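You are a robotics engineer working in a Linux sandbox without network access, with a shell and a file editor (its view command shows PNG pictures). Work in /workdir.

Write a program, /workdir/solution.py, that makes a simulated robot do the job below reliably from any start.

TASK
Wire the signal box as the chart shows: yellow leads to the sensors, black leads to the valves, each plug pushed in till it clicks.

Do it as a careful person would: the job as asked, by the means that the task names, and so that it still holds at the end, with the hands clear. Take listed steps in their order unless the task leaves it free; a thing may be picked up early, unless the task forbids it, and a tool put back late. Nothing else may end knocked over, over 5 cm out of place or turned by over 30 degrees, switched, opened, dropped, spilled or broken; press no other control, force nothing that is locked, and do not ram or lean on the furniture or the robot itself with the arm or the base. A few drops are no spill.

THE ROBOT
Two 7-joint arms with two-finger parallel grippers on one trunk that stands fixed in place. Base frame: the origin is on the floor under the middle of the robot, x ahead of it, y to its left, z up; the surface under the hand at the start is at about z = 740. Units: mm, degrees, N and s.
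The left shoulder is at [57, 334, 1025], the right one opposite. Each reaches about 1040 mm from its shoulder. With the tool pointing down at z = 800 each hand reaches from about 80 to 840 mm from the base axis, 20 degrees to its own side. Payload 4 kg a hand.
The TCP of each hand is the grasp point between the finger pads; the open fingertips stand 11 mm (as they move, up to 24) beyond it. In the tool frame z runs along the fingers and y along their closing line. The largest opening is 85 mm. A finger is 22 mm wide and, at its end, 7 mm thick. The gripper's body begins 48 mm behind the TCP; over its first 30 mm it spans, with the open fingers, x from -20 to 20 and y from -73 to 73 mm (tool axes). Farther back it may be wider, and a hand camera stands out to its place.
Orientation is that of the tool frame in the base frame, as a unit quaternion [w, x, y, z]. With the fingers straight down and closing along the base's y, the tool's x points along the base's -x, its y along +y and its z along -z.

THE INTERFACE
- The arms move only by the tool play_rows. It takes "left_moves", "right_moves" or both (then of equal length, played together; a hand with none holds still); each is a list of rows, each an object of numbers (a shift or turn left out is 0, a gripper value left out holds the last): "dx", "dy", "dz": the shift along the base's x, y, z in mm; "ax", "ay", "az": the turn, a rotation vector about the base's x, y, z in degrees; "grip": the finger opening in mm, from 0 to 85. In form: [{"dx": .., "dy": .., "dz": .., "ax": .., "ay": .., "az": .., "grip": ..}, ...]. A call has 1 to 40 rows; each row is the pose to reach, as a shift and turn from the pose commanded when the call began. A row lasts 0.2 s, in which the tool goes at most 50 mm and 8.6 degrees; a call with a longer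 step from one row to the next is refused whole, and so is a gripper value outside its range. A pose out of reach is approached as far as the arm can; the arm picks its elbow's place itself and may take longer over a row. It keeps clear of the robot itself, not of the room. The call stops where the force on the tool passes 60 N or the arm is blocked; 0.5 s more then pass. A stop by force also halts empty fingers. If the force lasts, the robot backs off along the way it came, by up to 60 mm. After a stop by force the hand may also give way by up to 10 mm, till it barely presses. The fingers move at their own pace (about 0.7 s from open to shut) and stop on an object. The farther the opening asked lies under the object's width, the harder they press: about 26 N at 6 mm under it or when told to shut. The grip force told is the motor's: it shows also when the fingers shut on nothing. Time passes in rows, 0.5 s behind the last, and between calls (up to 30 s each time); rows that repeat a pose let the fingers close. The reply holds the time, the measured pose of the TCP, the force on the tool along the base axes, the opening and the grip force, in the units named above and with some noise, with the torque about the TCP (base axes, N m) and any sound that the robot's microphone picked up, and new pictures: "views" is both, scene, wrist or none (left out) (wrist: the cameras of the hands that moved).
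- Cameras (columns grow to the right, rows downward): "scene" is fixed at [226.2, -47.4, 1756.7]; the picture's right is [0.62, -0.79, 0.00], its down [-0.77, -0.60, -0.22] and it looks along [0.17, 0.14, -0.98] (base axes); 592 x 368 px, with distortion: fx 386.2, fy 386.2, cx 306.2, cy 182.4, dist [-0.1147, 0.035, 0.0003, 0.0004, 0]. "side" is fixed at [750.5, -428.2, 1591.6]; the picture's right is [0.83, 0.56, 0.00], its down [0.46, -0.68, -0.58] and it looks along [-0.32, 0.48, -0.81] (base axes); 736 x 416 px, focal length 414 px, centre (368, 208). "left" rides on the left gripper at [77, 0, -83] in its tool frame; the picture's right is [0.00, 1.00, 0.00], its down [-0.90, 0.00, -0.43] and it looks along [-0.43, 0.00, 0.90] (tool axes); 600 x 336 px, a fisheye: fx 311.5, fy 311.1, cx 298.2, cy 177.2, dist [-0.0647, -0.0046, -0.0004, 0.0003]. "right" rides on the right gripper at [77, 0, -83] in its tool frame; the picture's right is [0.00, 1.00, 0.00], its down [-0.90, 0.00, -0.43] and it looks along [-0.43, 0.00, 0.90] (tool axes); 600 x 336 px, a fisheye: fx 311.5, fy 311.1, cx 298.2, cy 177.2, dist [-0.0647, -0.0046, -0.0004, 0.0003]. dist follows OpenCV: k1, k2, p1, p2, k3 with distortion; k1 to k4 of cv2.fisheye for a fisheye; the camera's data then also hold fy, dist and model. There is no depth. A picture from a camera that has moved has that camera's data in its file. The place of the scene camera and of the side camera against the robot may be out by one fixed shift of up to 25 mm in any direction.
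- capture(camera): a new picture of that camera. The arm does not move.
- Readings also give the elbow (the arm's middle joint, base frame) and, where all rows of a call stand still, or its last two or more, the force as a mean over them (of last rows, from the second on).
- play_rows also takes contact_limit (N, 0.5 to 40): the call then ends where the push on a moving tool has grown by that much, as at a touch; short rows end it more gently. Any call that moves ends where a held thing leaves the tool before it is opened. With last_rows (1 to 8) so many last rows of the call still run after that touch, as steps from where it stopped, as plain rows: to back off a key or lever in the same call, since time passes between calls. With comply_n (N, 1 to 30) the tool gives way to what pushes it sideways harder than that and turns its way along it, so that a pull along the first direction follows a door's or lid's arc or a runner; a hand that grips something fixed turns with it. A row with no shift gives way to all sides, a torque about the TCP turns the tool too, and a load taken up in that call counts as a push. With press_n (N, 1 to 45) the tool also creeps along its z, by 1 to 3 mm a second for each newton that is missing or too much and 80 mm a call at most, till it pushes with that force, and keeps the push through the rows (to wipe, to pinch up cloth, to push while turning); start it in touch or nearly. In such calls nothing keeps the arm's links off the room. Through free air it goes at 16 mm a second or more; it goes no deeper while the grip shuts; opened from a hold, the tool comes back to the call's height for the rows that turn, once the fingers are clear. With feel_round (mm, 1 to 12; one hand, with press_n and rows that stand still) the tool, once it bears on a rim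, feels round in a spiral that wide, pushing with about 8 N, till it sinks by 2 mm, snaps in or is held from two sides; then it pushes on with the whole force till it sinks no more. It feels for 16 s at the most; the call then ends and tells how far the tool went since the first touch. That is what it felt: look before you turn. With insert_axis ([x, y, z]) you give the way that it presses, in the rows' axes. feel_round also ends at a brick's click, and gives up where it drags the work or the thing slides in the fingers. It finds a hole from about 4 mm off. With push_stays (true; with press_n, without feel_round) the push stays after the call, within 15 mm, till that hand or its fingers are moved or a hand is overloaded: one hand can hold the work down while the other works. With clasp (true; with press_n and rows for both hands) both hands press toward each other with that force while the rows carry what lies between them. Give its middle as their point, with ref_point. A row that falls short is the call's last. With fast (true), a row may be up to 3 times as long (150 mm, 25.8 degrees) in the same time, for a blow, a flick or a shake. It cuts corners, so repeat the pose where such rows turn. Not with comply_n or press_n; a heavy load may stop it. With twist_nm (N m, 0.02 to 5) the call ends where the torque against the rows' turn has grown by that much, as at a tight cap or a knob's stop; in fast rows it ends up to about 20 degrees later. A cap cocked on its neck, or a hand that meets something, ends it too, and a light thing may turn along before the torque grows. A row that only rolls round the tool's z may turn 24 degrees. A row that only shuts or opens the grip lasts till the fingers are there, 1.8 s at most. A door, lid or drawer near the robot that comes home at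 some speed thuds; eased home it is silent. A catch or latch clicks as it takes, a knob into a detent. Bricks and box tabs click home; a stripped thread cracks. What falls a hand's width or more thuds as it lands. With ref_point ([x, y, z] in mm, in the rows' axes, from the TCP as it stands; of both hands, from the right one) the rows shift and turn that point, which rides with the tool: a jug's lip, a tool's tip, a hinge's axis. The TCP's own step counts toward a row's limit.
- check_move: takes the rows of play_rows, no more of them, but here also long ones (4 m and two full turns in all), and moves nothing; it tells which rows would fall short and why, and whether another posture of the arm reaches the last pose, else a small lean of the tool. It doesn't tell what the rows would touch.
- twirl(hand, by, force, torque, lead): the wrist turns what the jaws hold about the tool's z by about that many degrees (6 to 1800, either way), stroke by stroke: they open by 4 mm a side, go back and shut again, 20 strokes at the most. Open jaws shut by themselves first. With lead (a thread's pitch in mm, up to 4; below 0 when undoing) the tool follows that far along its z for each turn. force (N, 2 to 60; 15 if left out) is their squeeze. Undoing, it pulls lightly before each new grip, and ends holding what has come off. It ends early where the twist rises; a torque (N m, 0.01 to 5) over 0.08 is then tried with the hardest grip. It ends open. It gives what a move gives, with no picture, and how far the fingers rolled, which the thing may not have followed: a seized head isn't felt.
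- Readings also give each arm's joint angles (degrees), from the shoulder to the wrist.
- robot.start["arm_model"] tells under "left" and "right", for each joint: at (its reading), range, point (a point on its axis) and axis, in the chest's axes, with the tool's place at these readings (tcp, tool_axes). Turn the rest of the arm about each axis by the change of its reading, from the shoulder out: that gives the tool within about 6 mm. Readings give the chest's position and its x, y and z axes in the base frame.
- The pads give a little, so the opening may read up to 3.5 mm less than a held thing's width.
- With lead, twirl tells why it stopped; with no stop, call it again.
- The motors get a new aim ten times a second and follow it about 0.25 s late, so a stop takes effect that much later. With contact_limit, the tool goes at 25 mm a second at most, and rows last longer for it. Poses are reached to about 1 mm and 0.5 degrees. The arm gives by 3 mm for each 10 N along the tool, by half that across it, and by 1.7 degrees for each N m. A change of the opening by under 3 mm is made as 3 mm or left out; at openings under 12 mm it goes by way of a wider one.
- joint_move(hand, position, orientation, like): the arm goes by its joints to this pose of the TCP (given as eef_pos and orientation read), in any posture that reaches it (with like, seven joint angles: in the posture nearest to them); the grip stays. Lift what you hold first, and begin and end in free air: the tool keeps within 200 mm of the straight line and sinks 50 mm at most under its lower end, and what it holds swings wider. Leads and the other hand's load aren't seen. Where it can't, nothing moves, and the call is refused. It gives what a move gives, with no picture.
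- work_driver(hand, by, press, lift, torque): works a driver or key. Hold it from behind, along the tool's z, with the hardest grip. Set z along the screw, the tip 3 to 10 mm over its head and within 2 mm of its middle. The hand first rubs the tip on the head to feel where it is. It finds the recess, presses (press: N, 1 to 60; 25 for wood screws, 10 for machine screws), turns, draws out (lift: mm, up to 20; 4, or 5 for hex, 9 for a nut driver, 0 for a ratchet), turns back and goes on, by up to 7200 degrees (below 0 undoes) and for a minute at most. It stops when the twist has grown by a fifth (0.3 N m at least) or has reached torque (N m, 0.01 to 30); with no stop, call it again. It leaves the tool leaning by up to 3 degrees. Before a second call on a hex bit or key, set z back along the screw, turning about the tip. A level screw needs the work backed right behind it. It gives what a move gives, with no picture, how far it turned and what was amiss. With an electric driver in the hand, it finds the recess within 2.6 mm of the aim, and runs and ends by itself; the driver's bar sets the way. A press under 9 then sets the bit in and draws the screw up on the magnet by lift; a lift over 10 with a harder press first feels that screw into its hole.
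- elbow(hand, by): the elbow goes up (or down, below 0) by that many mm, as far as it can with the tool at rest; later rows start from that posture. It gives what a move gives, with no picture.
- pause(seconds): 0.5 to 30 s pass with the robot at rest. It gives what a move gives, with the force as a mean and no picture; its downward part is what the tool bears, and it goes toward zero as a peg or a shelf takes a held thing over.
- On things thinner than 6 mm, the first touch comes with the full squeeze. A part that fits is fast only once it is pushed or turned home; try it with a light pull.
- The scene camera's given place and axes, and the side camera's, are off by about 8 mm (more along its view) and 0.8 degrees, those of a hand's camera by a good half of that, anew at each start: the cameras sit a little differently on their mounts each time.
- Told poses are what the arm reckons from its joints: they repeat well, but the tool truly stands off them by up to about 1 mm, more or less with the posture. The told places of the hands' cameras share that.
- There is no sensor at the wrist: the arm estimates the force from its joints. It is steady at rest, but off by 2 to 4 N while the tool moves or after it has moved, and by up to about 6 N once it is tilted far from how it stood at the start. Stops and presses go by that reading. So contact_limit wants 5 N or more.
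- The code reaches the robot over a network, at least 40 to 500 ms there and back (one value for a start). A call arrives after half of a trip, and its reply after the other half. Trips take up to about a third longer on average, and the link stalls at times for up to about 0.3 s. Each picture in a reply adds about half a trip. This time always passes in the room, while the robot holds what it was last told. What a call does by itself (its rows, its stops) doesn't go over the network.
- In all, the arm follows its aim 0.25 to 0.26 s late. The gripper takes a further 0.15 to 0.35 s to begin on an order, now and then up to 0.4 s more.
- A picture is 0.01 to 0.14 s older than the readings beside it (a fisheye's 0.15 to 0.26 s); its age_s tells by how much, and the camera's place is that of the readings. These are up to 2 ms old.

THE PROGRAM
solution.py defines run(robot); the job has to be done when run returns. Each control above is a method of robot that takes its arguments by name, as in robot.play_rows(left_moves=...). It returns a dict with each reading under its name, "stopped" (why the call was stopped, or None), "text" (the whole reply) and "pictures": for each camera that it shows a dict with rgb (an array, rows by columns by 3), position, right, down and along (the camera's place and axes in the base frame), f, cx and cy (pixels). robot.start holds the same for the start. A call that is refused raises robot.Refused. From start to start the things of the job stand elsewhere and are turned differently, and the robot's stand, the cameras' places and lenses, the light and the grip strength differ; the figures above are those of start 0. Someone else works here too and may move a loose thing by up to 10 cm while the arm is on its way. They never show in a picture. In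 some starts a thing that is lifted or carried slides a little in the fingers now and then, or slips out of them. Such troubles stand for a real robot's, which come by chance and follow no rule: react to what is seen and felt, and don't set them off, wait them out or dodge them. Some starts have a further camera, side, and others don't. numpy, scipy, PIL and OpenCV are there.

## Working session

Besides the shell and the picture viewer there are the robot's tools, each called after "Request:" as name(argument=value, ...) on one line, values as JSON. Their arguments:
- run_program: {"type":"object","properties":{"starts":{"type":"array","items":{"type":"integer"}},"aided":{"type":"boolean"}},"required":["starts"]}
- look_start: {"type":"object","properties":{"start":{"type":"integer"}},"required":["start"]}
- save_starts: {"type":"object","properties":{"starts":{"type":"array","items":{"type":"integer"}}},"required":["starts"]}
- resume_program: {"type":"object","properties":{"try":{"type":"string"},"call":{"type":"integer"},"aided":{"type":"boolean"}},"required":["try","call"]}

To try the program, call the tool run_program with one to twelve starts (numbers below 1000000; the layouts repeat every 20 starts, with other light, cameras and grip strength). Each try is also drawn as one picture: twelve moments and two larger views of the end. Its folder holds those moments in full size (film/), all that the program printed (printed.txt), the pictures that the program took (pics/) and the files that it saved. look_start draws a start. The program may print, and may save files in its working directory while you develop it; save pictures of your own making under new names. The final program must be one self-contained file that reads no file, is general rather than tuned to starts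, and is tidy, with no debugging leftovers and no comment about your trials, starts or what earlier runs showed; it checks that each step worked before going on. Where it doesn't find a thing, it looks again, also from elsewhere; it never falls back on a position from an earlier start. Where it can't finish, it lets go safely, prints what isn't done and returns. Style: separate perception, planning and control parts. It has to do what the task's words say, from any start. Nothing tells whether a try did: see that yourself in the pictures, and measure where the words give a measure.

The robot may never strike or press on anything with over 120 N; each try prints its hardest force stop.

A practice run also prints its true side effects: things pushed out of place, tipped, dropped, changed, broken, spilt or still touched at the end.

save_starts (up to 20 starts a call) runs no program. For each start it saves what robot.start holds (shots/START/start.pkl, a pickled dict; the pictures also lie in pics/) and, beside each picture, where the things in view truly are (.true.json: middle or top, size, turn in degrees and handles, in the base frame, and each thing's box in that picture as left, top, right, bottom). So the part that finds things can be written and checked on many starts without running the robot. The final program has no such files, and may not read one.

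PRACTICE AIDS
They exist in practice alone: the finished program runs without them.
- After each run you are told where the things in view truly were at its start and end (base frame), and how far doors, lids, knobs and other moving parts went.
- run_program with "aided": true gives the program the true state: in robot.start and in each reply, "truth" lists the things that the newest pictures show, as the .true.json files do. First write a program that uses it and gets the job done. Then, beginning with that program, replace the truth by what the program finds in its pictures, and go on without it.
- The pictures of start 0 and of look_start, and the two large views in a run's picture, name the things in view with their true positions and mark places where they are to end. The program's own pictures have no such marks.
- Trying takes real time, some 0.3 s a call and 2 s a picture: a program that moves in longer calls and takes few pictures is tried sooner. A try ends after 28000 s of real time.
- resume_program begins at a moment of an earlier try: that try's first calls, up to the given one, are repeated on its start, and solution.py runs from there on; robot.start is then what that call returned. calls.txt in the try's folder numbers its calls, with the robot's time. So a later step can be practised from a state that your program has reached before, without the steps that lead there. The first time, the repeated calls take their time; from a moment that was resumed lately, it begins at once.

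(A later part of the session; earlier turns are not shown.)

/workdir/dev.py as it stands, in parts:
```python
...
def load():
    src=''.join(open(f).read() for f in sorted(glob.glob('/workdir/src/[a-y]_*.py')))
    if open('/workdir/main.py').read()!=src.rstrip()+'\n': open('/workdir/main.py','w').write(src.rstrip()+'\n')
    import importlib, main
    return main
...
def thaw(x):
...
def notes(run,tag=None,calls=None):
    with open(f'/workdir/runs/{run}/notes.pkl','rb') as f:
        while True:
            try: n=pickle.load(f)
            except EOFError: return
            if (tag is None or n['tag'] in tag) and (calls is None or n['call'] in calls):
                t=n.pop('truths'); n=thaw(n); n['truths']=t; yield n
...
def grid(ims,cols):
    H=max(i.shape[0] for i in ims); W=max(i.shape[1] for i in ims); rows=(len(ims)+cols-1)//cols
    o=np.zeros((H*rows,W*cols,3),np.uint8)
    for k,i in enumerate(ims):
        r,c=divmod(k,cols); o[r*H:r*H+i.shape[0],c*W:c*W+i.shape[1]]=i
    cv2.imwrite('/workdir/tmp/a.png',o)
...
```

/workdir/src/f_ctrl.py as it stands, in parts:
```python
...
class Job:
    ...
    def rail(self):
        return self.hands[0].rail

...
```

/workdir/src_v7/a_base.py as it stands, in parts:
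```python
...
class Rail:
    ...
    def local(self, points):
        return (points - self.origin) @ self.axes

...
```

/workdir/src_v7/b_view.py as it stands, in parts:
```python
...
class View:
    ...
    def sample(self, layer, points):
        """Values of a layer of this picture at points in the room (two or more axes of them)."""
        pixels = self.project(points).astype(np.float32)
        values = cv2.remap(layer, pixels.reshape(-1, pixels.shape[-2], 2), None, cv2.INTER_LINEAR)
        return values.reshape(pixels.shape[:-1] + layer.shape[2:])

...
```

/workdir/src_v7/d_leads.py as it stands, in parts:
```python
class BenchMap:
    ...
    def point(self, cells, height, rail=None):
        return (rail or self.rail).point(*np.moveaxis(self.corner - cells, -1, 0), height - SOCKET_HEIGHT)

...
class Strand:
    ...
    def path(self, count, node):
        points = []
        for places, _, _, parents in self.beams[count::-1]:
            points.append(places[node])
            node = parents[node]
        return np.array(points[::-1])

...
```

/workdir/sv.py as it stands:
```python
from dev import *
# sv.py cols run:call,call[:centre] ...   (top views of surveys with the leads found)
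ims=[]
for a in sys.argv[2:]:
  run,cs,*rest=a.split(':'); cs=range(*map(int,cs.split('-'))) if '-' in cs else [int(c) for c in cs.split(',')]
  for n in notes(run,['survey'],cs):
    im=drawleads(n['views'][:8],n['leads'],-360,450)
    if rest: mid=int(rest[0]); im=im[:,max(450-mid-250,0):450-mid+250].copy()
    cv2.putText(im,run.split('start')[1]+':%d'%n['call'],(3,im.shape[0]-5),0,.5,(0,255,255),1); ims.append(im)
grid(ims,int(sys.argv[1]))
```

Request:
run_program(starts=[20005,20104,20201,20308,20413,20507,20615,20717,20812,20919,21006,21109])

```text
start 20005: the program ran to its end; ended at 1648 s after 485 calls; force stops 0; side effects: none; picture: runs/019_start20005/film.png
truly, at the start (base frame, mm): yellow lead middle [410.0, 342.0, 743.0]; yellow plug middle [513.0, 416.0, 746.0], turned -64.0 degrees; yellow plug middle [532.0, 370.0, 746.0], turned -71.0 degrees; yellow lead middle [417.0, 266.0, 744.0]; yellow plug middle [539.0, 297.0, 746.0], turned -84.0 degrees; yellow plug middle [542.0, 247.0, 746.0], turned -88.0 degrees; yellow lead middle [344.0, 198.0, 743.0]; yellow plug middle [470.0, 216.0, 746.0], turned -93.0 degrees; yellow plug middle [467.0, 166.0, 746.0], turned -93.0 degrees; yellow lead middle [416.0, 119.0, 744.0]; yellow plug middle [542.0, 152.0, 746.0], turned -85.0 degrees; yellow plug middle [536.0, 105.0, 747.0], turned -84.0 degrees; black lead middle [419.0, 56.0, 744.0]; black plug middle [540.0, 65.0, 746.0], turned -100.0 degrees; black plug middle [542.0, 14.0, 746.0], turned -96.0 degrees; black lead middle [375.0, -40.0, 743.0]
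truly, at the end (base frame, mm): yellow lead middle [466.0, 230.0, 768.0]; yellow plug middle [567.0, 370.0, 782.0], turned -90.0 degrees; yellow plug middle [567.0, 90.0, 782.0], turned -91.0 degrees; yellow lead middle [447.0, 262.0, 758.0]; yellow plug middle [567.0, 320.0, 782.0], turned -90.0 degrees; yellow plug middle [567.0, 210.0, 782.0], turned -90.0 degrees; yellow lead middle [462.0, 299.0, 765.0]; yellow plug middle [567.0, 420.0, 782.0], turned -90.0 degrees; yellow plug middle [566.0, 169.0, 782.0], turned -88.0 degrees; yellow lead middle [450.0, 183.0, 761.0]; yellow plug middle [567.0, 270.0, 782.0], turned -90.0 degrees; yellow plug middle [567.0, 130.0, 782.0], turned -90.0 degrees; black lead middle [457.0, -55.0, 776.0]; black plug middle [566.0, 10.0, 781.0], turned -90.0 degrees; black plug middle [567.0, -100.0, 782.0], turned -90.0 degrees; black lead middle [450.0, -117.0, 766.0]
All leads are wired as the chart shows.
time 1647.7 snaps 14 blocked 2 pops 0 troubles 1

start 20104: the program ran to its end; ended at 2226 s after 583 calls; force stops 0; side effects: none; picture: runs/019_start20104/film.png
truly, at the start (base frame, mm): yellow lead middle [539.0, 344.0, 743.0]; yellow plug middle [659.0, 303.0, 746.0], turned -120.0 degrees; yellow plug middle [633.0, 260.0, 746.0], turned -120.0 degrees; yellow lead middle [521.0, 91.0, 744.0]; yellow plug middle [611.0, 179.0, 746.0], turned -58.0 degrees; yellow plug middle [636.0, 141.0, 747.0], turned -59.0 degrees; yellow lead middle [561.0, 109.0, 746.0]; yellow plug middle [677.0, 101.0, 747.0], turned 97.0 degrees; yellow plug middle [675.0, 56.0, 746.0], turned 60.0 degrees; yellow lead middle [547.0, -77.0, 743.0]; yellow plug middle [658.0, -15.0, 746.0], turned -72.0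 degrees; yellow plug middle [673.0, -63.0, 746.0], turned -72.0 degrees; black lead middle [551.0, -202.0, 744.0]; black plug middle [643.0, -106.0, 746.0], turned -54.0 degrees; black plug middle [661.0, -156.0, 746.0], turned -51.0 degrees; black lead middle [474.0, -305.0, 744.0]
truly, at the end (base frame, mm): yellow lead middle [602.0, 138.0, 763.0]; yellow plug middle [717.0, 170.0, 782.0], turned -90.0 degrees; yellow plug middle [717.0, 60.0, 782.0], turned -90.0 degrees; yellow lead middle [614.0, 130.0, 761.0]; yellow plug middle [717.0, 270.0, 782.0], turned -90.0 degrees; yellow plug middle [716.0, 20.0, 782.0], turned -90.0 degrees; yellow lead middle [602.0, 65.0, 761.0]; yellow plug middle [717.0, 120.0, 782.0], turned -90.0 degrees; yellow plug middle [717.0, -19.0, 782.0], turned -92.0 degrees; yellow lead middle [617.0, 79.0, 766.0]; yellow plug middle [717.0, 220.0, 782.0], turned -89.0 degrees; yellow plug middle [717.0, -60.0, 782.0], turned -91.0 degrees; black lead middle [600.0, -227.0, 760.0]; black plug middle [717.0, -180.0, 782.0], turned -90.0 degrees; black plug middle [717.0, -310.0, 782.0], turned -91.0 degrees; black lead middle [598.0, -201.0, 761.0]
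All leads are wired as the chart shows.
time 2226.2 snaps 14 blocked 5 pops 0 troubles 3

start 20201: the program ran to its end; ended at 1626 s after 416 calls; force stops 0; side effects: none; picture: runs/019_start20201/film.png
truly, at the start (base frame, mm): yellow lead middle [467.0, 366.0, 743.0]; yellow plug middle [594.0, 360.0, 746.0], turned -104.0 degrees; yellow plug middle [582.0, 312.0, 746.0], turned -104.0 degrees; yellow lead middle [574.0, 345.0, 744.0]; yellow plug middle [697.0, 321.0, 746.0], turned -115.0 degrees; yellow plug middle [676.0, 275.0, 746.0], turned -115.0 degrees; yellow lead middle [523.0, 208.0, 743.0]; yellow plug middle [642.0, 164.0, 746.0], turned -122.0 degrees; yellow plug middle [615.0, 121.0, 746.0], turned -122.0 degrees; yellow lead middle [491.0, 45.0, 743.0]; yellow plug middle [618.0, 49.0, 746.0], turned -99.0 degrees; yellow plug middle [609.0, 0.0, 746.0], turned -99.0 degrees; black lead middle [489.0, -71.0, 743.0]; black plug middle [613.0, -47.0, 746.0], turned -91.0 degrees; black plug middle [613.0, -97.0, 746.0], turned -91.0 degrees; black lead middle [564.0, -43.0, 744.0]
truly, at the end (base frame, mm): yellow lead middle [611.0, 243.0, 765.0]; yellow plug middle [717.0, 370.0, 782.0], turned -89.0 degrees; yellow plug middle [717.0, 120.0, 781.0], turned -90.0 degrees; yellow lead middle [597.0, 217.0, 760.0]; yellow plug middle [716.0, 270.0, 782.0], turned -90.0 degrees; yellow plug middle [717.0, 160.0, 782.0], turned -90.0 degrees; yellow lead middle [598.0, 154.0, 761.0]; yellow plug middle [717.0, 220.0, 782.0], turned -90.0 degrees; yellow plug middle [717.0, 80.0, 782.0], turned -90.0 degrees; yellow lead middle [616.0, 179.0, 768.0]; yellow plug middle [716.0, 320.0, 781.0], turned -89.0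 degrees; yellow plug middle [717.0, 40.0, 782.0], turned -90.0 degrees; black lead middle [602.0, -157.0, 760.0]; black plug middle [717.0, -80.0, 782.0], turned -89.0 degrees; black plug middle [717.0, -210.0, 782.0], turned -90.0 degrees; black lead middle [598.0, -105.0, 763.0]
All leads are wired as the chart shows.
time 1625.4 snaps 14 blocked 2 pops 0 troubles 0

start 20308: the program ran to its end; ended at 1406 s after 451 calls; force stops 0; side effects: none; picture: runs/019_start20308/film.png
truly, at the start (base frame, mm): yellow lead middle [566.0, 298.0, 743.0]; yellow plug middle [688.0, 264.0, 746.0], turned -117.0 degrees; yellow plug middle [666.0, 220.0, 746.0], turned -117.0 degrees; yellow lead middle [438.0, 67.0, 743.0]; yellow plug middle [558.0, 102.0, 747.0], turned -80.0 degrees; yellow plug middle [565.0, 41.0, 746.0], turned -95.0 degrees; yellow lead middle [576.0, 113.0, 743.0]; yellow plug middle [700.0, 138.0, 746.0], turned -86.0 degrees; yellow plug middle [701.0, 99.0, 746.0], turned -84.0 degrees; yellow lead middle [545.0, -4.0, 743.0]; yellow plug middle [671.0, 0.0, 746.0], turned -100.0 degrees; yellow plug middle [663.0, -49.0, 746.0], turned -100.0 degrees; black lead middle [561.0, -163.0, 744.0]; black plug middle [673.0, -104.0, 746.0], turned -75.0 degrees; black plug middle [687.0, -153.0, 746.0], turned -74.0 degrees; black lead middle [480.0, -199.0, 746.0]
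truly, at the end (base frame, mm): yellow lead middle [611.0, 148.0, 768.0]; yellow plug middle [717.0, 270.0, 782.0], turned -90.0 degrees; yellow plug middle [717.0, 20.0, 782.0], turned -90.0 degrees; yellow lead middle [618.0, 76.0, 769.0]; yellow plug middle [717.0, 220.0, 782.0], turned -90.0 degrees; yellow plug middle [717.0, -60.0, 782.0], turned -89.0 degrees; yellow lead middle [597.0, 115.0, 760.0]; yellow plug middle [717.0, 170.0, 782.0], turned -90.0 degrees; yellow plug middle [717.0, 60.0, 782.0], turned -90.0 degrees; yellow lead middle [598.0, 52.0, 761.0]; yellow plug middle [717.0, 120.0, 782.0], turned -90.0 degrees; yellow plug middle [717.0, -20.0, 782.0], turned -90.0 degrees; black lead middle [597.0, -252.0, 765.0]; black plug middle [717.0, -180.0, 782.0], turned -90.0 degrees; black plug middle [717.0, -310.0, 782.0], turned -90.0 degrees; black lead middle [605.0, -198.0, 767.0]
All leads are wired as the chart shows.
time 1406.4 snaps 14 blocked 1 pops 0 troubles 0

start 20413: the program ran to its end; ended at 1591 s after 509 calls; force stops 0; side effects: none; picture: runs/019_start20413/film.png
truly, at the start (base frame, mm): yellow lead middle [525.0, 488.0, 743.0]; yellow plug middle [647.0, 453.0, 746.0], turned -117.0 degrees; yellow plug middle [624.0, 408.0, 746.0], turned -117.0 degrees; yellow lead middle [455.0, 238.0, 743.0]; yellow plug middle [550.0, 321.0, 746.0], turned -60.0 degrees; yellow plug middle [575.0, 278.0, 746.0], turned -60.0 degrees; yellow lead middle [498.0, 156.0, 743.0]; yellow plug middle [606.0, 222.0, 746.0], turned -70.0 degrees; yellow plug middle [623.0, 175.0, 746.0], turned -70.0 degrees; yellow lead middle [470.0, 36.0, 745.0]; yellow plug middle [561.0, 124.0, 746.0], turned -58.0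 degrees; yellow plug middle [588.0, 80.0, 747.0], turned -55.0 degrees; black lead middle [492.0, 23.0, 744.0]; black plug middle [618.0, 7.0, 746.0], turned -104.0 degrees; black plug middle [603.0, -34.0, 746.0], turned -106.0 degrees; black lead middle [456.0, -107.0, 744.0]
truly, at the end (base frame, mm): yellow lead middle [561.0, 295.0, 766.0]; yellow plug middle [667.0, 420.0, 782.0], turned -90.0 degrees; yellow plug middle [667.0, 170.0, 782.0], turned -90.0 degrees; yellow lead middle [547.0, 267.0, 759.0]; yellow plug middle [667.0, 320.0, 782.0], turned -90.0 degrees; yellow plug middle [667.0, 210.0, 782.0], turned -90.0 degrees; yellow lead middle [566.0, 229.0, 767.0]; yellow plug middle [667.0, 370.0, 782.0], turned -90.0 degrees; yellow plug middle [667.0, 90.0, 782.0], turned -91.0 degrees; yellow lead middle [550.0, 183.0, 761.0]; yellow plug middle [667.0, 270.0, 782.0], turned -90.0 degrees; yellow plug middle [667.0, 130.0, 782.0], turned -90.0 degrees; black lead middle [547.0, -31.0, 761.0]; black plug middle [666.0, 10.0, 782.0], turned -90.0 degrees; black plug middle [667.0, -100.0, 782.0], turned -90.0 degrees; black lead middle [571.0, -59.0, 767.0]
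All leads are wired as the chart shows.
time 1590.6 snaps 14 blocked 4 pops 0 troubles 1

start 20507: the program ran to its end; ended at 1359 s after 405 calls; force stops 0; side effects: none; picture: runs/019_start20507/film.png
truly, at the start (base frame, mm): yellow lead middle [515.0, 282.0, 743.0]; yellow plug middle [640.0, 300.0, 746.0], turned -93.0 degrees; yellow plug middle [637.0, 250.0, 746.0], turned -93.0 degrees; yellow lead middle [405.0, 91.0, 744.0]; yellow plug middle [529.0, 97.0, 746.0], turned -99.0 degrees; yellow plug middle [527.0, 64.0, 746.0], turned -94.0 degrees; yellow lead middle [476.0, 63.0, 743.0]; yellow plug middle [608.0, 57.0, 746.0], turned -105.0 degrees; yellow plug middle [584.0, 11.0, 746.0], turned -95.0 degrees; yellow lead middle [512.0, -56.0, 743.0]; yellow plug middle [637.0, -37.0, 746.0], turned -93.0 degrees; yellow plug middle [634.0, -87.0, 746.0], turned -93.0 degrees; black lead middle [422.0, -124.0, 743.0]; black plug middle [548.0, -115.0, 746.0], turned -98.0 degrees; black plug middle [541.0, -165.0, 746.0], turned -98.0 degrees; black lead middle [455.0, -263.0, 745.0]
truly, at the end (base frame, mm): yellow lead middle [560.0, 144.0, 766.0]; yellow plug middle [667.0, 270.0, 782.0], turned -90.0 degrees; yellow plug middle [667.0, 20.0, 782.0], turned -90.0 degrees; yellow lead middle [546.0, 118.0, 760.0]; yellow plug middle [667.0, 170.0, 782.0], turned -90.0 degrees; yellow plug middle [666.0, 60.0, 781.0], turned -90.0 degrees; yellow lead middle [567.0, 76.0, 766.0]; yellow plug middle [667.0, 220.0, 782.0], turned -89.0 degrees; yellow plug middle [667.0, -60.0, 782.0], turned -90.0 degrees; yellow lead middle [549.0, 62.0, 760.0]; yellow plug middle [667.0, 120.0, 782.0], turned -91.0 degrees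; yellow plug middle [667.0, -20.0, 782.0], turned -90.0 degrees; black lead middle [546.0, -194.0, 762.0]; black plug middle [667.0, -140.0, 782.0], turned -90.0 degrees; black plug middle [667.0, -250.0, 782.0], turned -90.0 degrees; black lead middle [558.0, -242.0, 764.0]
All leads are wired as the chart shows.
time 1358.7 snaps 14 blocked 2 pops 0 troubles 0

start 20615: the program ran to its end; ended at 1678 s after 485 calls; force stops 0; side effects: none; picture: runs/019_start20615/film.png
truly, at the start (base frame, mm): yellow lead middle [521.0, 392.0, 743.0]; yellow plug middle [641.0, 351.0, 746.0], turned -120.0 degrees; yellow plug middle [616.0, 308.0, 746.0], turned -120.0 degrees; yellow lead middle [572.0, 184.0, 743.0]; yellow plug middle [685.0, 241.0, 746.0], turned -74.0 degrees; yellow plug middle [698.0, 193.0, 746.0], turned -74.0 degrees; yellow lead middle [509.0, 85.0, 743.0]; yellow plug middle [620.0, 123.0, 746.0], turned -90.0 degrees; yellow plug middle [643.0, 72.0, 746.0], turned -88.0 degrees; yellow lead middle [507.0, 81.0, 746.0]; yellow plug middle [622.0, 20.0, 747.0], turned -126.0 degrees; yellow plug middle [584.0, -16.0, 746.0], turned -127.0 degrees; black lead middle [563.0, -81.0, 743.0]; black plug middle [690.0, -84.0, 746.0], turned -103.0 degrees; black plug middle [678.0, -132.0, 746.0], turned -103.0 degrees; black lead middle [476.0, -198.0, 743.0]
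truly, at the end (base frame, mm): yellow lead middle [598.0, 98.0, 764.0]; yellow plug middle [717.0, 170.0, 782.0], turned -90.0 degrees; yellow plug middle [717.0, 30.0, 782.0], turned -90.0 degrees; yellow lead middle [597.0, 168.0, 759.0]; yellow plug middle [717.0, 220.0, 782.0], turned -90.0 degrees; yellow plug middle [717.0, 110.0, 782.0], turned -91.0 degrees; yellow lead middle [611.0, 188.0, 763.0]; yellow plug middle [717.0, 320.0, 782.0], turned -90.0 degrees; yellow plug middle [717.0, 70.0, 782.0], turned -90.0 degrees; yellow lead middle [617.0, 131.0, 766.0]; yellow plug middle [717.0, 270.0, 782.0], turned -90.0 degrees; yellow plug middle [717.0, -10.0, 782.0], turned -91.0 degrees; black lead middle [600.0, -177.0, 761.0]; black plug middle [717.0, -130.0, 782.0], turned -90.0 degrees; black plug middle [717.0, -260.0, 782.0], turned -91.0 degrees; black lead middle [597.0, -154.0, 762.0]
All leads are wired as the chart shows.
time 1677.8 snaps 14 blocked 1 pops 0 troubles 0

start 20717: the program ran to its end; ended at 1822 s after 496 calls; force stops 0; side effects: none; picture: runs/019_start20717/film.png
truly, at the start (base frame, mm): yellow lead middle [491.0, 261.0, 743.0]; yellow plug middle [594.0, 332.0, 746.0], turned -68.0 degrees; yellow plug middle [617.0, 287.0, 746.0], turned -70.0 degrees; yellow lead middle [423.0, 182.0, 745.0]; yellow plug middle [548.0, 190.0, 746.0], turned 95.0 degrees; yellow plug middle [533.0, 140.0, 747.0], turned 62.0 degrees; yellow lead middle [502.0, 77.0, 743.0]; yellow plug middle [624.0, 110.0, 746.0], turned -86.0 degrees; yellow plug middle [628.0, 60.0, 746.0], turned -86.0 degrees; yellow lead middle [516.0, -51.0, 743.0]; yellow plug middle [631.0, 1.0, 746.0], turned -77.0 degrees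; yellow plug middle [642.0, -48.0, 746.0], turned -77.0 degrees; black lead middle [446.0, -157.0, 744.0]; black plug middle [566.0, -103.0, 746.0], turned -73.0 degrees; black plug middle [564.0, -147.0, 746.0], turned -72.0 degrees; black lead middle [421.0, -213.0, 744.0]
truly, at the end (base frame, mm): yellow lead middle [561.0, 195.0, 765.0]; yellow plug middle [667.0, 320.0, 782.0], turned -90.0 degrees; yellow plug middle [667.0, 70.0, 782.0], turned -90.0 degrees; yellow lead middle [560.0, 122.0, 767.0]; yellow plug middle [667.0, 170.0, 782.0], turned 90.0 degrees; yellow plug middle [667.0, 30.0, 782.0], turned 90.0 degrees; yellow lead middle [551.0, 143.0, 761.0]; yellow plug middle [667.0, 220.0, 782.0], turned -90.0 degrees; yellow plug middle [667.0, 110.0, 782.0], turned -90.0 degrees; yellow lead middle [567.0, 132.0, 768.0]; yellow plug middle [667.0, 270.0, 782.0], turned -90.0 degrees; yellow plug middle [667.0, -10.0, 782.0], turned -91.0 degrees; black lead middle [547.0, -185.0, 761.0]; black plug middle [667.0, -130.0, 782.0], turned -90.0 degrees; black plug middle [666.0, -259.0, 781.0], turned -93.0 degrees; black lead middle [546.0, -147.0, 763.0]
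All leads are wired as the chart shows.
time 1822.2 snaps 14 blocked 3 pops 0 troubles 1

start 20812: the program ran to its end; ended at 1567 s after 429 calls; force stops 0; side effects: none; picture: runs/019_start20812/film.png
truly, at the start (base frame, mm): yellow lead middle [406.0, 306.0, 743.0]; yellow plug middle [524.0, 351.0, 746.0], turned -80.0 degrees; yellow plug middle [532.0, 302.0, 746.0], turned -80.0 degrees; yellow lead middle [317.0, 125.0, 744.0]; yellow plug middle [442.0, 147.0, 746.0], turned -90.0 degrees; yellow plug middle [441.0, 98.0, 746.0], turned -91.0 degrees; yellow lead middle [407.0, 151.0, 743.0]; yellow plug middle [533.0, 165.0, 746.0], turned -95.0 degrees; yellow plug middle [529.0, 115.0, 746.0], turned -95.0 degrees; yellow lead middle [389.0, 60.0, 743.0]; yellow plug middle [514.0, 82.0, 746.0], turned -91.0 degrees; yellow plug middle [513.0, 32.0, 746.0], turned -91.0 degrees; black lead middle [339.0, -174.0, 745.0]; black plug middle [438.0, -93.0, 747.0], turned -58.0 degrees; black plug middle [459.0, -137.0, 747.0], turned -62.0 degrees; black lead middle [415.0, -174.0, 744.0]
truly, at the end (base frame, mm): yellow lead middle [460.0, 200.0, 768.0]; yellow plug middle [567.0, 320.0, 782.0], turned -90.0 degrees; yellow plug middle [567.0, 70.0, 782.0], turned -91.0 degrees; yellow lead middle [466.0, 130.0, 768.0]; yellow plug middle [567.0, 270.0, 782.0], turned -89.0 degrees; yellow plug middle [567.0, -10.0, 782.0], turned -90.0 degrees; yellow lead middle [450.0, 117.0, 762.0]; yellow plug middle [567.0, 170.0, 782.0], turned -90.0 degrees; yellow plug middle [566.0, 30.0, 782.0], turned -89.0 degrees; yellow lead middle [448.0, 151.0, 762.0]; yellow plug middle [567.0, 220.0, 782.0], turned -89.0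 degrees; yellow plug middle [567.0, 110.0, 782.0], turned -90.0 degrees; black lead middle [465.0, -185.0, 765.0]; black plug middle [567.0, -50.0, 782.0], turned -90.0 degrees; black plug middle [567.0, -320.0, 782.0], turned -91.0 degrees; black lead middle [446.0, -143.0, 762.0]
All leads are wired as the chart shows.
time 1567.0 snaps 14 blocked 2 pops 0 troubles 0

start 20919: the program ran to its end; ended at 1513 s after 422 calls; force stops 0; side effects: none; picture: runs/019_start20919/film.png
truly, at the start (base frame, mm): yellow lead middle [570.0, 401.0, 743.0]; yellow plug middle [695.0, 414.0, 746.0], turned -95.0 degrees; yellow plug middle [691.0, 365.0, 746.0], turned -95.0 degrees; yellow lead middle [495.0, 278.0, 743.0]; yellow plug middle [621.0, 262.0, 746.0], turned -108.0 degrees; yellow plug middle [605.0, 215.0, 746.0], turned -108.0 degrees; yellow lead middle [567.0, 117.0, 743.0]; yellow plug middle [676.0, 182.0, 746.0], turned -70.0 degrees; yellow plug middle [692.0, 135.0, 746.0], turned -70.0 degrees; yellow lead middle [545.0, 47.0, 743.0]; yellow plug middle [662.0, 95.0, 746.0], turned -79.0 degrees; yellow plug middle [672.0, 45.0, 746.0], turned -79.0 degrees; black lead middle [531.0, -100.0, 743.0]; black plug middle [638.0, -33.0, 746.0], turned -67.0 degrees; black plug middle [656.0, -80.0, 746.0], turned -72.0 degrees; black lead middle [502.0, -141.0, 744.0]
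truly, at the end (base frame, mm): yellow lead middle [610.0, 244.0, 769.0]; yellow plug middle [717.0, 370.0, 782.0], turned -90.0 degrees; yellow plug middle [716.0, 120.0, 783.0], turned -91.0 degrees; yellow lead middle [616.0, 180.0, 768.0]; yellow plug middle [717.0, 320.0, 782.0], turned -89.0 degrees; yellow plug middle [716.0, 40.0, 782.0], turned -91.0 degrees; yellow lead middle [596.0, 216.0, 760.0]; yellow plug middle [717.0, 270.0, 782.0], turned -90.0 degrees; yellow plug middle [717.0, 160.0, 782.0], turned -90.0 degrees; yellow lead middle [598.0, 152.0, 763.0]; yellow plug middle [717.0, 220.0, 782.0], turned -90.0 degrees; yellow plug middle [716.0, 80.0, 783.0], turned -91.0 degrees; black lead middle [614.0, -134.0, 768.0]; black plug middle [717.0, 0.0, 782.0], turned -90.0 degrees; black plug middle [717.0, -270.0, 783.0], turned -91.0 degrees; black lead middle [596.0, -96.0, 762.0]
All leads are wired as the chart shows.
time 1513.2 snaps 14 blocked 3 pops 0 troubles 0

start 21006: the program ran to its end; ended at 1314 s after 409 calls; force stops 0; side effects: none; picture: runs/019_start21006/film.png
truly, at the start (base frame, mm): yellow lead middle [537.0, 437.0, 743.0]; yellow plug middle [659.0, 403.0, 746.0], turned -117.0 degrees; yellow plug middle [636.0, 358.0, 746.0], turned -117.0 degrees; yellow lead middle [478.0, 212.0, 743.0]; yellow plug middle [598.0, 251.0, 746.0], turned -83.0 degrees; yellow plug middle [604.0, 201.0, 746.0], turned -83.0 degrees; yellow lead middle [563.0, 131.0, 743.0]; yellow plug middle [677.0, 183.0, 746.0], turned -76.0 degrees; yellow plug middle [689.0, 135.0, 746.0], turned -77.0 degrees; yellow lead middle [512.0, 47.0, 743.0]; yellow plug middle [633.0, 91.0, 746.0], turned -81.0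 degrees; yellow plug middle [636.0, 41.0, 746.0], turned -81.0 degrees; black lead middle [475.0, -42.0, 745.0]; black plug middle [594.0, -16.0, 746.0], turned 106.0 degrees; black plug middle [585.0, -97.0, 747.0], turned 59.0 degrees; black lead middle [479.0, -124.0, 743.0]
truly, at the end (base frame, mm): yellow lead middle [611.0, 244.0, 765.0]; yellow plug middle [717.0, 370.0, 782.0], turned -90.0 degrees; yellow plug middle [717.0, 120.0, 782.0], turned -90.0 degrees; yellow lead middle [618.0, 181.0, 766.0]; yellow plug middle [717.0, 320.0, 782.0], turned -90.0 degrees; yellow plug middle [717.0, 40.0, 782.0], turned -91.0 degrees; yellow lead middle [597.0, 217.0, 759.0]; yellow plug middle [717.0, 270.0, 782.0], turned -90.0 degrees; yellow plug middle [717.0, 160.0, 782.0], turned -90.0 degrees; yellow lead middle [597.0, 152.0, 764.0]; yellow plug middle [717.0, 220.0, 782.0], turned -90.0 degrees; yellow plug middle [717.0, 80.0, 782.0], turned -90.0 degrees; black lead middle [607.0, -141.0, 765.0]; black plug middle [716.0, -80.0, 782.0], turned 90.0 degrees; black plug middle [717.0, -210.0, 782.0], turned 90.0 degrees; black lead middle [604.0, -122.0, 764.0]
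All leads are wired as the chart shows.
time 1313.8 snaps 14 blocked 0 pops 0 troubles 0

start 21109: the program ran to its end; ended at 1320 s after 380 calls; force stops 0; side effects: none; picture: runs/019_start21109/film.png
truly, at the start (base frame, mm): yellow lead middle [523.0, 266.0, 743.0]; yellow plug middle [650.0, 264.0, 746.0], turned -102.0 degrees; yellow plug middle [639.0, 216.0, 746.0], turned -102.0 degrees; yellow lead middle [514.0, 100.0, 743.0]; yellow plug middle [633.0, 142.0, 746.0], turned -82.0 degrees; yellow plug middle [641.0, 93.0, 746.0], turned -82.0 degrees; yellow lead middle [510.0, -53.0, 743.0]; yellow plug middle [613.0, 10.0, 746.0], turned -76.0 degrees; yellow plug middle [640.0, -34.0, 746.0], turned -69.0 degrees; yellow lead middle [454.0, -83.0, 745.0]; yellow plug middle [583.0, -103.0, 747.0], turned -105.0 degrees; yellow plug middle [558.0, -144.0, 746.0], turned -104.0 degrees; black lead middle [431.0, -199.0, 743.0]; black plug middle [557.0, -182.0, 746.0], turned -94.0 degrees; black plug middle [553.0, -232.0, 746.0], turned -94.0 degrees; black lead middle [525.0, -241.0, 744.0]
truly, at the end (base frame, mm): yellow lead middle [560.0, 96.0, 767.0]; yellow plug middle [667.0, 220.0, 782.0], turned -90.0 degrees; yellow plug middle [667.0, -30.0, 782.0], turned -90.0 degrees; yellow lead middle [567.0, 29.0, 765.0]; yellow plug middle [667.0, 170.0, 782.0], turned -89.0 degrees; yellow plug middle [667.0, -110.0, 782.0], turned -90.0 degrees; yellow lead middle [547.0, 66.0, 759.0]; yellow plug middle [666.0, 120.0, 782.0], turned -90.0 degrees; yellow plug middle [667.0, 10.0, 782.0], turned -90.0 degrees; yellow lead middle [548.0, 1.0, 762.0]; yellow plug middle [667.0, 70.0, 782.0], turned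 -90.0 degrees; yellow plug middle [667.0, -70.0, 782.0], turned -90.0 degrees; black lead middle [565.0, -284.0, 766.0]; black plug middle [667.0, -150.0, 782.0], turned -90.0 degrees; black plug middle [667.0, -420.0, 782.0], turned -90.0 degrees; black lead middle [547.0, -250.0, 761.0]
All leads are wired as the chart shows.
time 1319.5 snaps 14 blocked 1 pops 0 troubles 0
```

```bash
cd /workdir; cat tmp/top.txt | sed -n 7,12p; export OMP_NUM_THREADS=1 OPENBLAS_NUM_THREADS=1 && cat > t52.py <<'EOF'
# black side at the end of each run of a batch, from the last pictures of the right hand
import sys,glob,cv2,numpy as np,os
ims=[]
for d in sorted(glob.glob(f'runs/{sys.argv[1]}_start*'))[int(sys.argv[2]):int(sys.argv[3])]:
    f=sorted(glob.glob(d+'/film/*')); 
    print(d,[os.path.basename(x) for x in f][-4:])
EOF
python t52.py 019 0 1; for d in runs/019_start*; do grep -H -E "TROUBLE|HEARD|UNPLUG|STRAIGHTEN|stopped" $d/log.txt | cut -c15-130; done; ls runs/019_start20005/pics | tail -8
```

```text
  PID USER      PR  NI    VIRT    RES    SHR S  %CPU  %MEM     TIME+ COMMAND
 8788 agent     20   0  701968 316596  64588 R  48.1   7.8   0:26.92 python3.13
 8809 agent     20   0  631412 246364  64064 R  38.5   6.0   0:21.79 python3.13
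 8773 agent     20   0  654332 268756  64496 R  33.7   6.6   0:33.02 python3.13
 8797 agent     20   0  629204 244104  63952 R  33.7   6.0   0:23.81 python3.13
 8813 agent     20   0  630524 245496  64108 R  33.7   6.0   0:21.58 python3.13
runs/019_start20005 ['08_1048s.png', '09_1262s.png', '10_1475s.png', '11_1648s.png']
20005/log.txt:258 stopped stopped in row 24 (left hand): the force on the tool changed by as much as was asked; the 
20005/log.txt:272 stopped stopped in row 25 (left hand): the force on the tool changed by as much as was asked; the 
20005/log.txt:277 TROUBLE something is under the fingers
20104/log.txt:267 TROUBLE the plug is not where it was seen
20104/log.txt:309 stopped stopped in row 34 (left hand): the force on the tool changed by as much as was asked; the 
20104/log.txt:385 TROUBLE the fingers do not shut on the right thing
20104/log.txt:488 TROUBLE the plug does not click
20413/log.txt:137 TROUBLE the plug is not where it was seen
20507/log.txt:386 stopped stopped in row 14 (left hand): the force on the tool changed by as much as was asked; the 
20717/log.txt:264 TROUBLE something is under the fingers
20919/log.txt:403 stopped stopped in row 22 (right hand): the force on the tool changed by as much as was asked; the
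21109/log.txt: 10 STRAIGHTEN right [26.8 17.2 67.1 89.6 -15.9 83.8 -138.9]
537_left.json
537_left.png
537_right.json
537_right.png
538_left.json
538_left.png
538_right.json
538_right.png
```

View /workdir/runs/019_start20413/film.png

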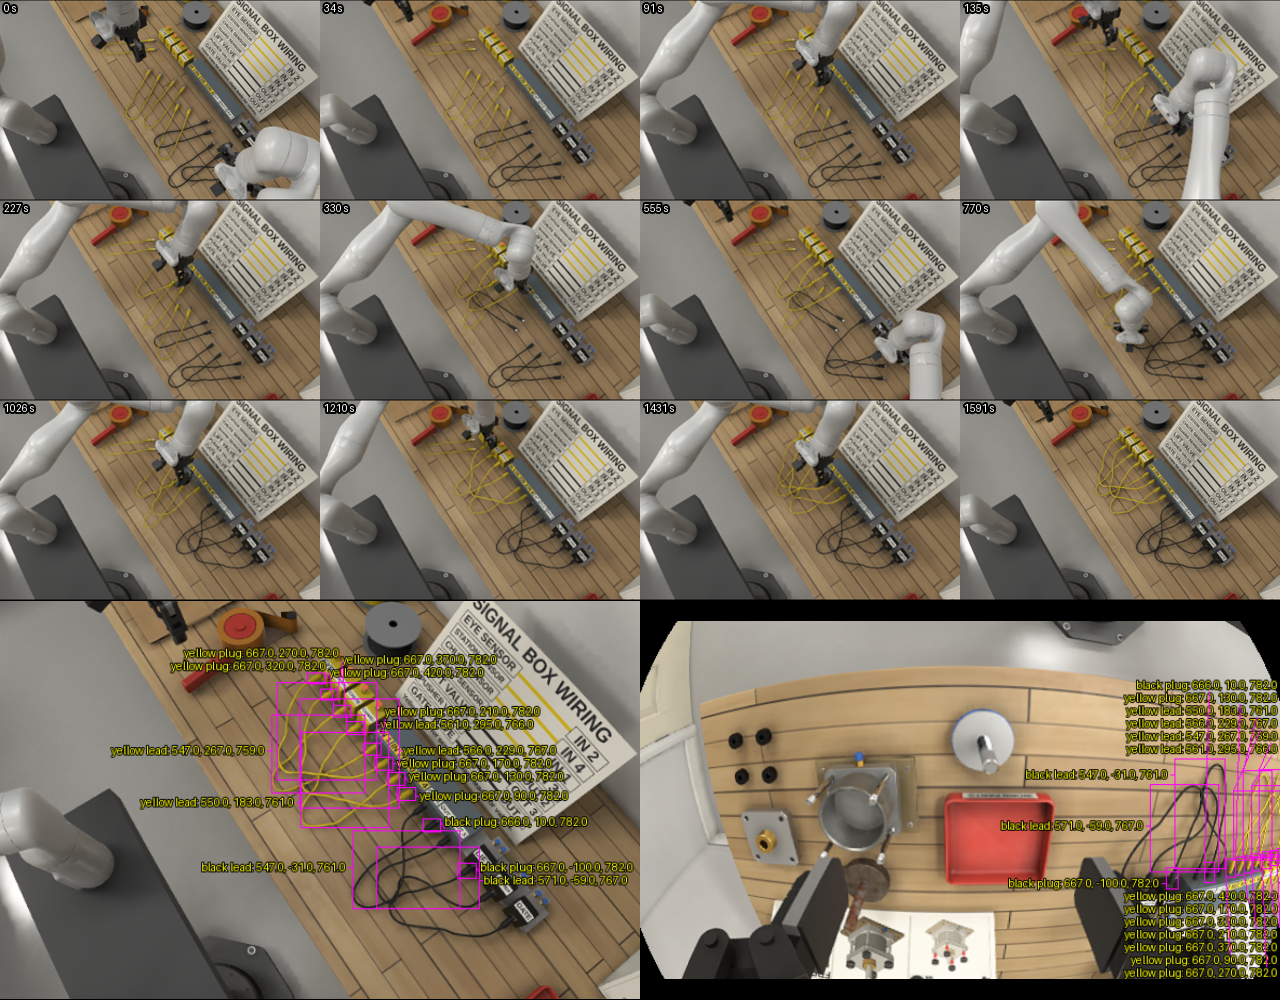

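```bash
cd /workdir && export OMP_NUM_THREADS=1 OPENBLAS_NUM_THREADS=1 && cat > t52.py <<'EOF'
# black side at the end of each run of a batch: last survey with all black plugs in
from dev import *
import os
ims=[]
for d in sorted(glob.glob(f'runs/{sys.argv[1]}_start*')):
    last=None
    with open(d+'/notes.pkl','rb') as f:
        while True:
            try: n=pickle.load(f)
            except EOFError: break
            if n['tag']=='survey': last=n
    V=thaw(last['views'][:4]); v=min(V,key=lambda v:abs(v.rail.local(v.position)[1]+200)); 
    a,l=np.meshgrid(np.arange(5,-270,-.75),np.arange(20,-360,-.75),indexing='ij')
    im=(255*(v.sample(v.rgb,v.rail.point(a,l,-20))/255)**.7)[...,::-1].astype(np.uint8).copy()
    cv2.putText(im,d.split('start')[1]+' '+str(sorted(sorted(l.sockets) for l in thaw(last['leads']) if l.colour=='black')),(3,im.shape[0]-5),0,.5,(0,0,255),1); ims.append(im)
grid(ims,4)
EOF
python t52.py 019
```

```text
(no output)
```

View /workdir/tmp/a.png

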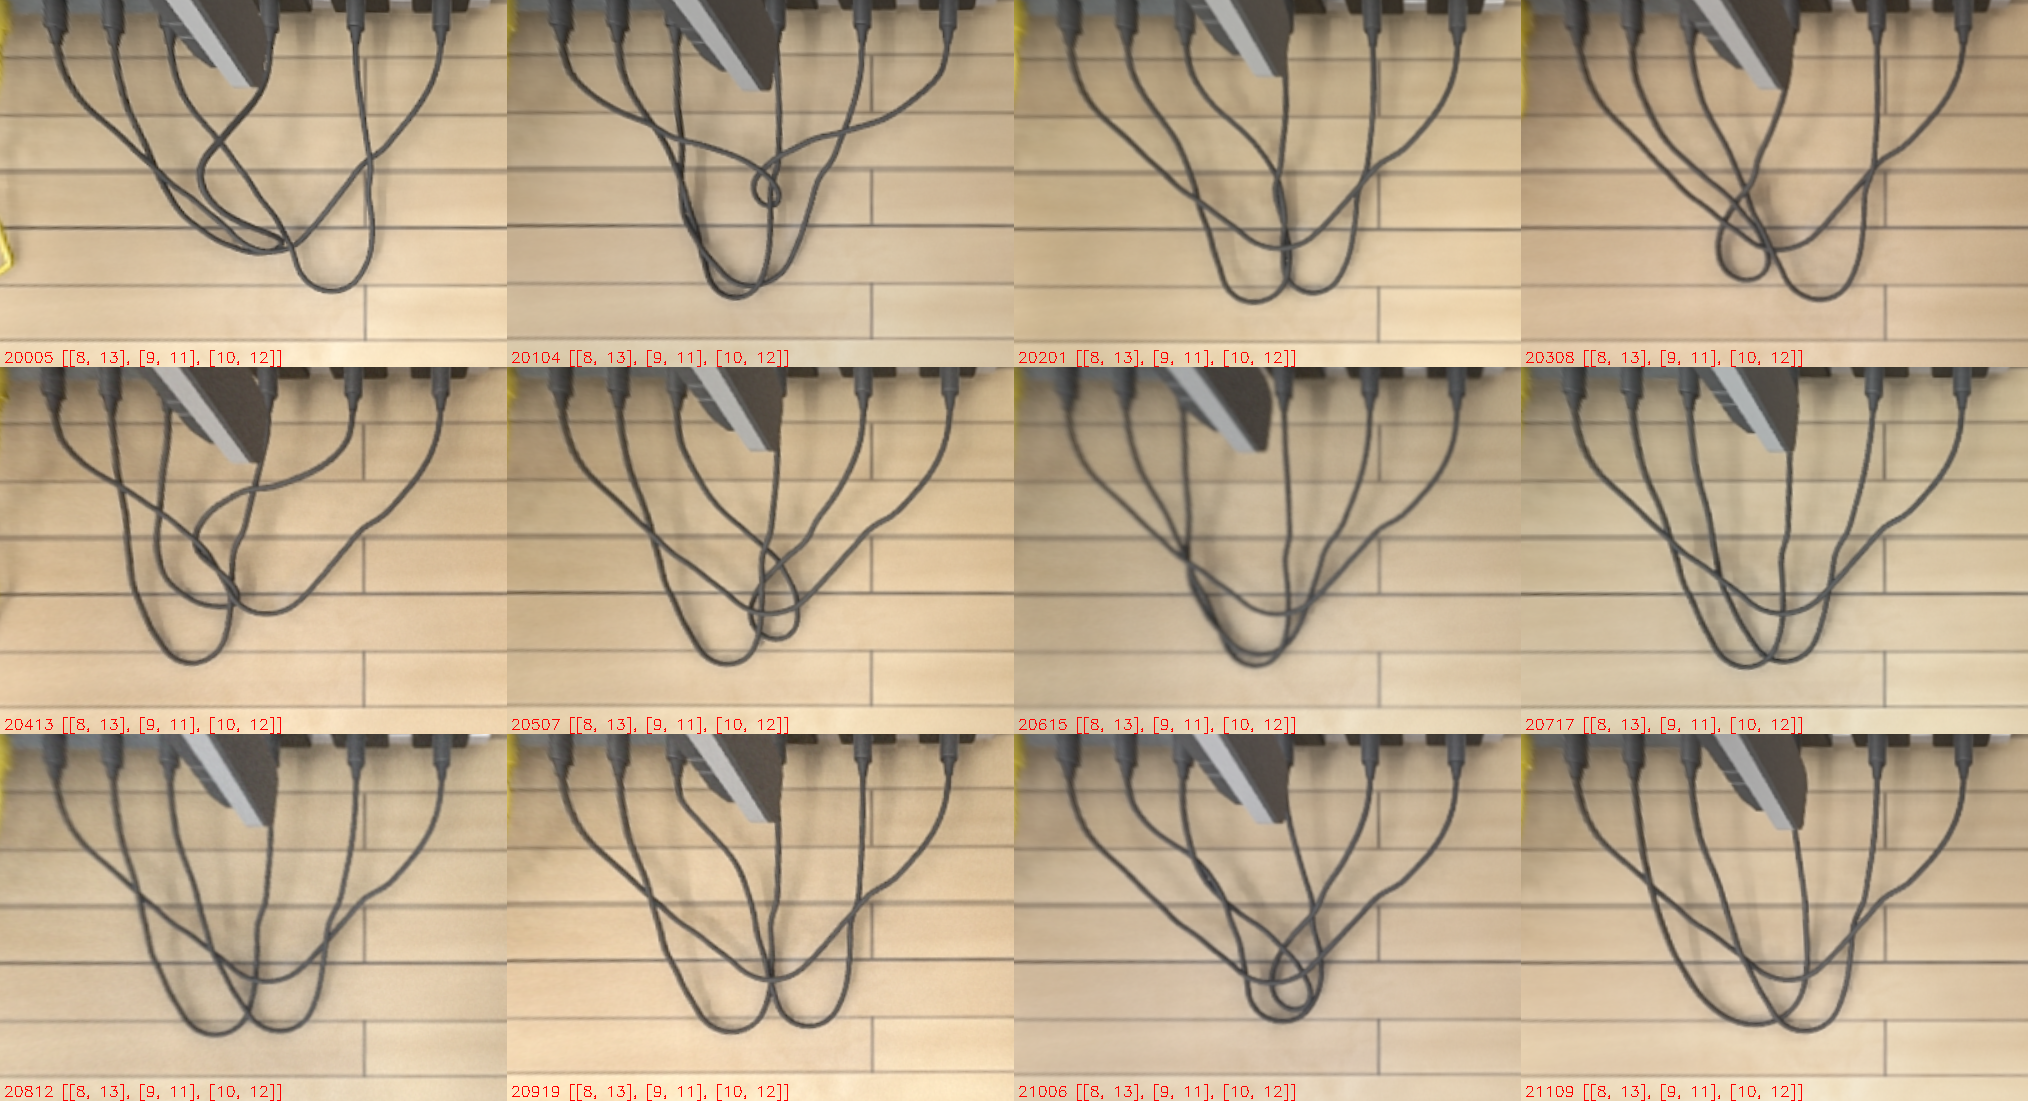

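```bash
cd /workdir && export OMP_NUM_THREADS=1 OPENBLAS_NUM_THREADS=1 && grep -v -E " (plan|down|width|combed|push) " runs/019_start20413/log.txt | cut -c1-130 | sed -n 5,62p; python sv.py 4 019_start20413:100-330:-110
```

```text
 23 survey 4 [] [2, -3, 1, -1, -3, 1, -5] [[], []]
 24 STEP yellow [-108.0 187.0] 29.96 to 4 left 0.00
 27 grasp 0.00 21.00 -1.00 0.00 from [-0.0 0.0] score 0.89 6.49 -0.00
 43 SEATED 4
 45 survey 4 [] [0, -2, 2, -1, -5, -3, 2] [[], []]
 46 STEP yellow [-129.0 271.0] 59.96 to 2 left 0.00
 49 grasp 0.00 21.00 -1.00 0.00 from [-0.0 0.0] score 0.85 6.50 -0.00
 65 SEATED 2
 67 survey 4 [] [-2, 0, 1, 0, -5, -2, 1] [[], []]
 68 STEP yellow [-122.0 32.0] 29.96 to 3 left 0.00
 71 grasp 0.00 21.00 -1.00 0.00 from [-0.0 0.0] score 0.88 6.50 -0.00
 87 SEATED 3
 89 survey 4 [] [-2, 1, 0, -2, 1, -4, -2] [[], []]
 90 STEP yellow [-16.0 6.0] -12.04 to 6 left 3.45
 93 grasp 1.20 21.00 -8.00 6.00 from [0.0 0.0] score 0.82 6.50 0.00
109 SEATED 6
111 survey 4 [] [2, 1, -1, 4, 0, 0, -4] [[], []]
112 STEP black [-102.0 -172.0] -0.04 to 10 right 0.67
115 grasp 0.00 21.00 -1.00 2.00 from [-0.0 0.0] score 0.86 6.51 -0.00
131 SEATED 10
133 survey 4 [] [1, 3, -1, 1, -3, 1, -3] [[], []]
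134 STEP black [-92.0 -237.0] -12.04 to 12 right 0.00
137 TROUBLE the plug is not where it was seen
139 survey 4 [] [2, 0, 2, -2, 1, -4, -3] [[], []]
139 AFTER FAILURE black [-93.0 -237.0] -12.04 to 12
145 TUG right 1.93 1.50 [30.5 -0.0] [-63.6 -246.1] to [-34.8 -254.2]
157 survey 4 [] [-2, 1, 0, 4, 2, -5, -4] [[], []]
158 STEP black [-63.0 -248.0] -18.04 to 12 right 0.00
161 grasp 0.00 21.00 -1.00 0.00 from [-0.0 0.0] score 0.88 6.51 -0.00
177 SEATED 12
179 survey 4 [] [2, 3, 2, 0, 0, -3, -5] [[], []]
180 STEP black [-117.0 -74.0] -66.04 to 11 right 0.14
183 grasp 0.00 21.00 -1.00 2.00 from [-0.0 0.0] score 0.84 6.51 -0.00
199 SEATED 11
201 survey 4 [] [2, -2, 4, -3, -3, -1, 2] [[], []]
202 STEP black [-13.0 -74.0] -54.04 to 9 left 40.00
202 BLOCKED no hand can bring the plug to its socket from there
207 TUG left 2.51 0.64 [-59.8 -2.8] [-48.7 -28.2] to [-94.9 -9.2]
219 survey 4 [] [-1, -1, 3, -2, -4, -1, -2] [[], []]
220 STEP black [-32.0 43.0] 11.96 to 9 left 0.79
223 grasp 17.12 13.00 -1.00 2.00 from [-44.3 21.8] score 0.64 6.50 -0.00
223 BLOCKED there is no room for the fingers
228 TUG left 7.90 2.38 [-155.3 -38.0] [-177.3 -26.0] to [-204.4 -39.1]
240 survey 4 [] [1, -3, -4, 3, -2, -5, -2] [[], []]
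241 STEP black [-75.0 61.0] 35.96 to 9 left 0.79
244 grasp 6.16 13.00 -1.00 7.77 from [-32.0 7.1] score 0.78 9.15 -7.77
262 SEATED 9
264 survey 4 [] [-3, -1, 2, -1, 1, -3, -2] [[], []]
265 STEP black [-53.0 -298.0] -36.04 to 8 right 1.44
268 grasp 0.12 21.00 -1.00 6.00 from [-0.0 0.0] score 0.85 6.52 -0.00
286 SEATED 8
288 survey 4 [] [1, -2, -3, -1, 11, 1, 0] [[], []]
289 STEP black [-81.0 -335.0] -54.04 to 13 right 0.00
292 grasp 0.00 21.00 -1.00 0.00 from [-0.0 0.0] score 0.87 6.51 -0.00
308 SEATED 13
310 survey 4 [] [-3, 1, -2, -1, -1, 14, 2] [[], []]
311 STEP yellow [-56.0 92.0] 23.96 to 7 left 0.25
314 grasp 1.00 21.00 -4.50 4.00 from [-0.0 0.0] score 0.87 6.52 -0.00
```

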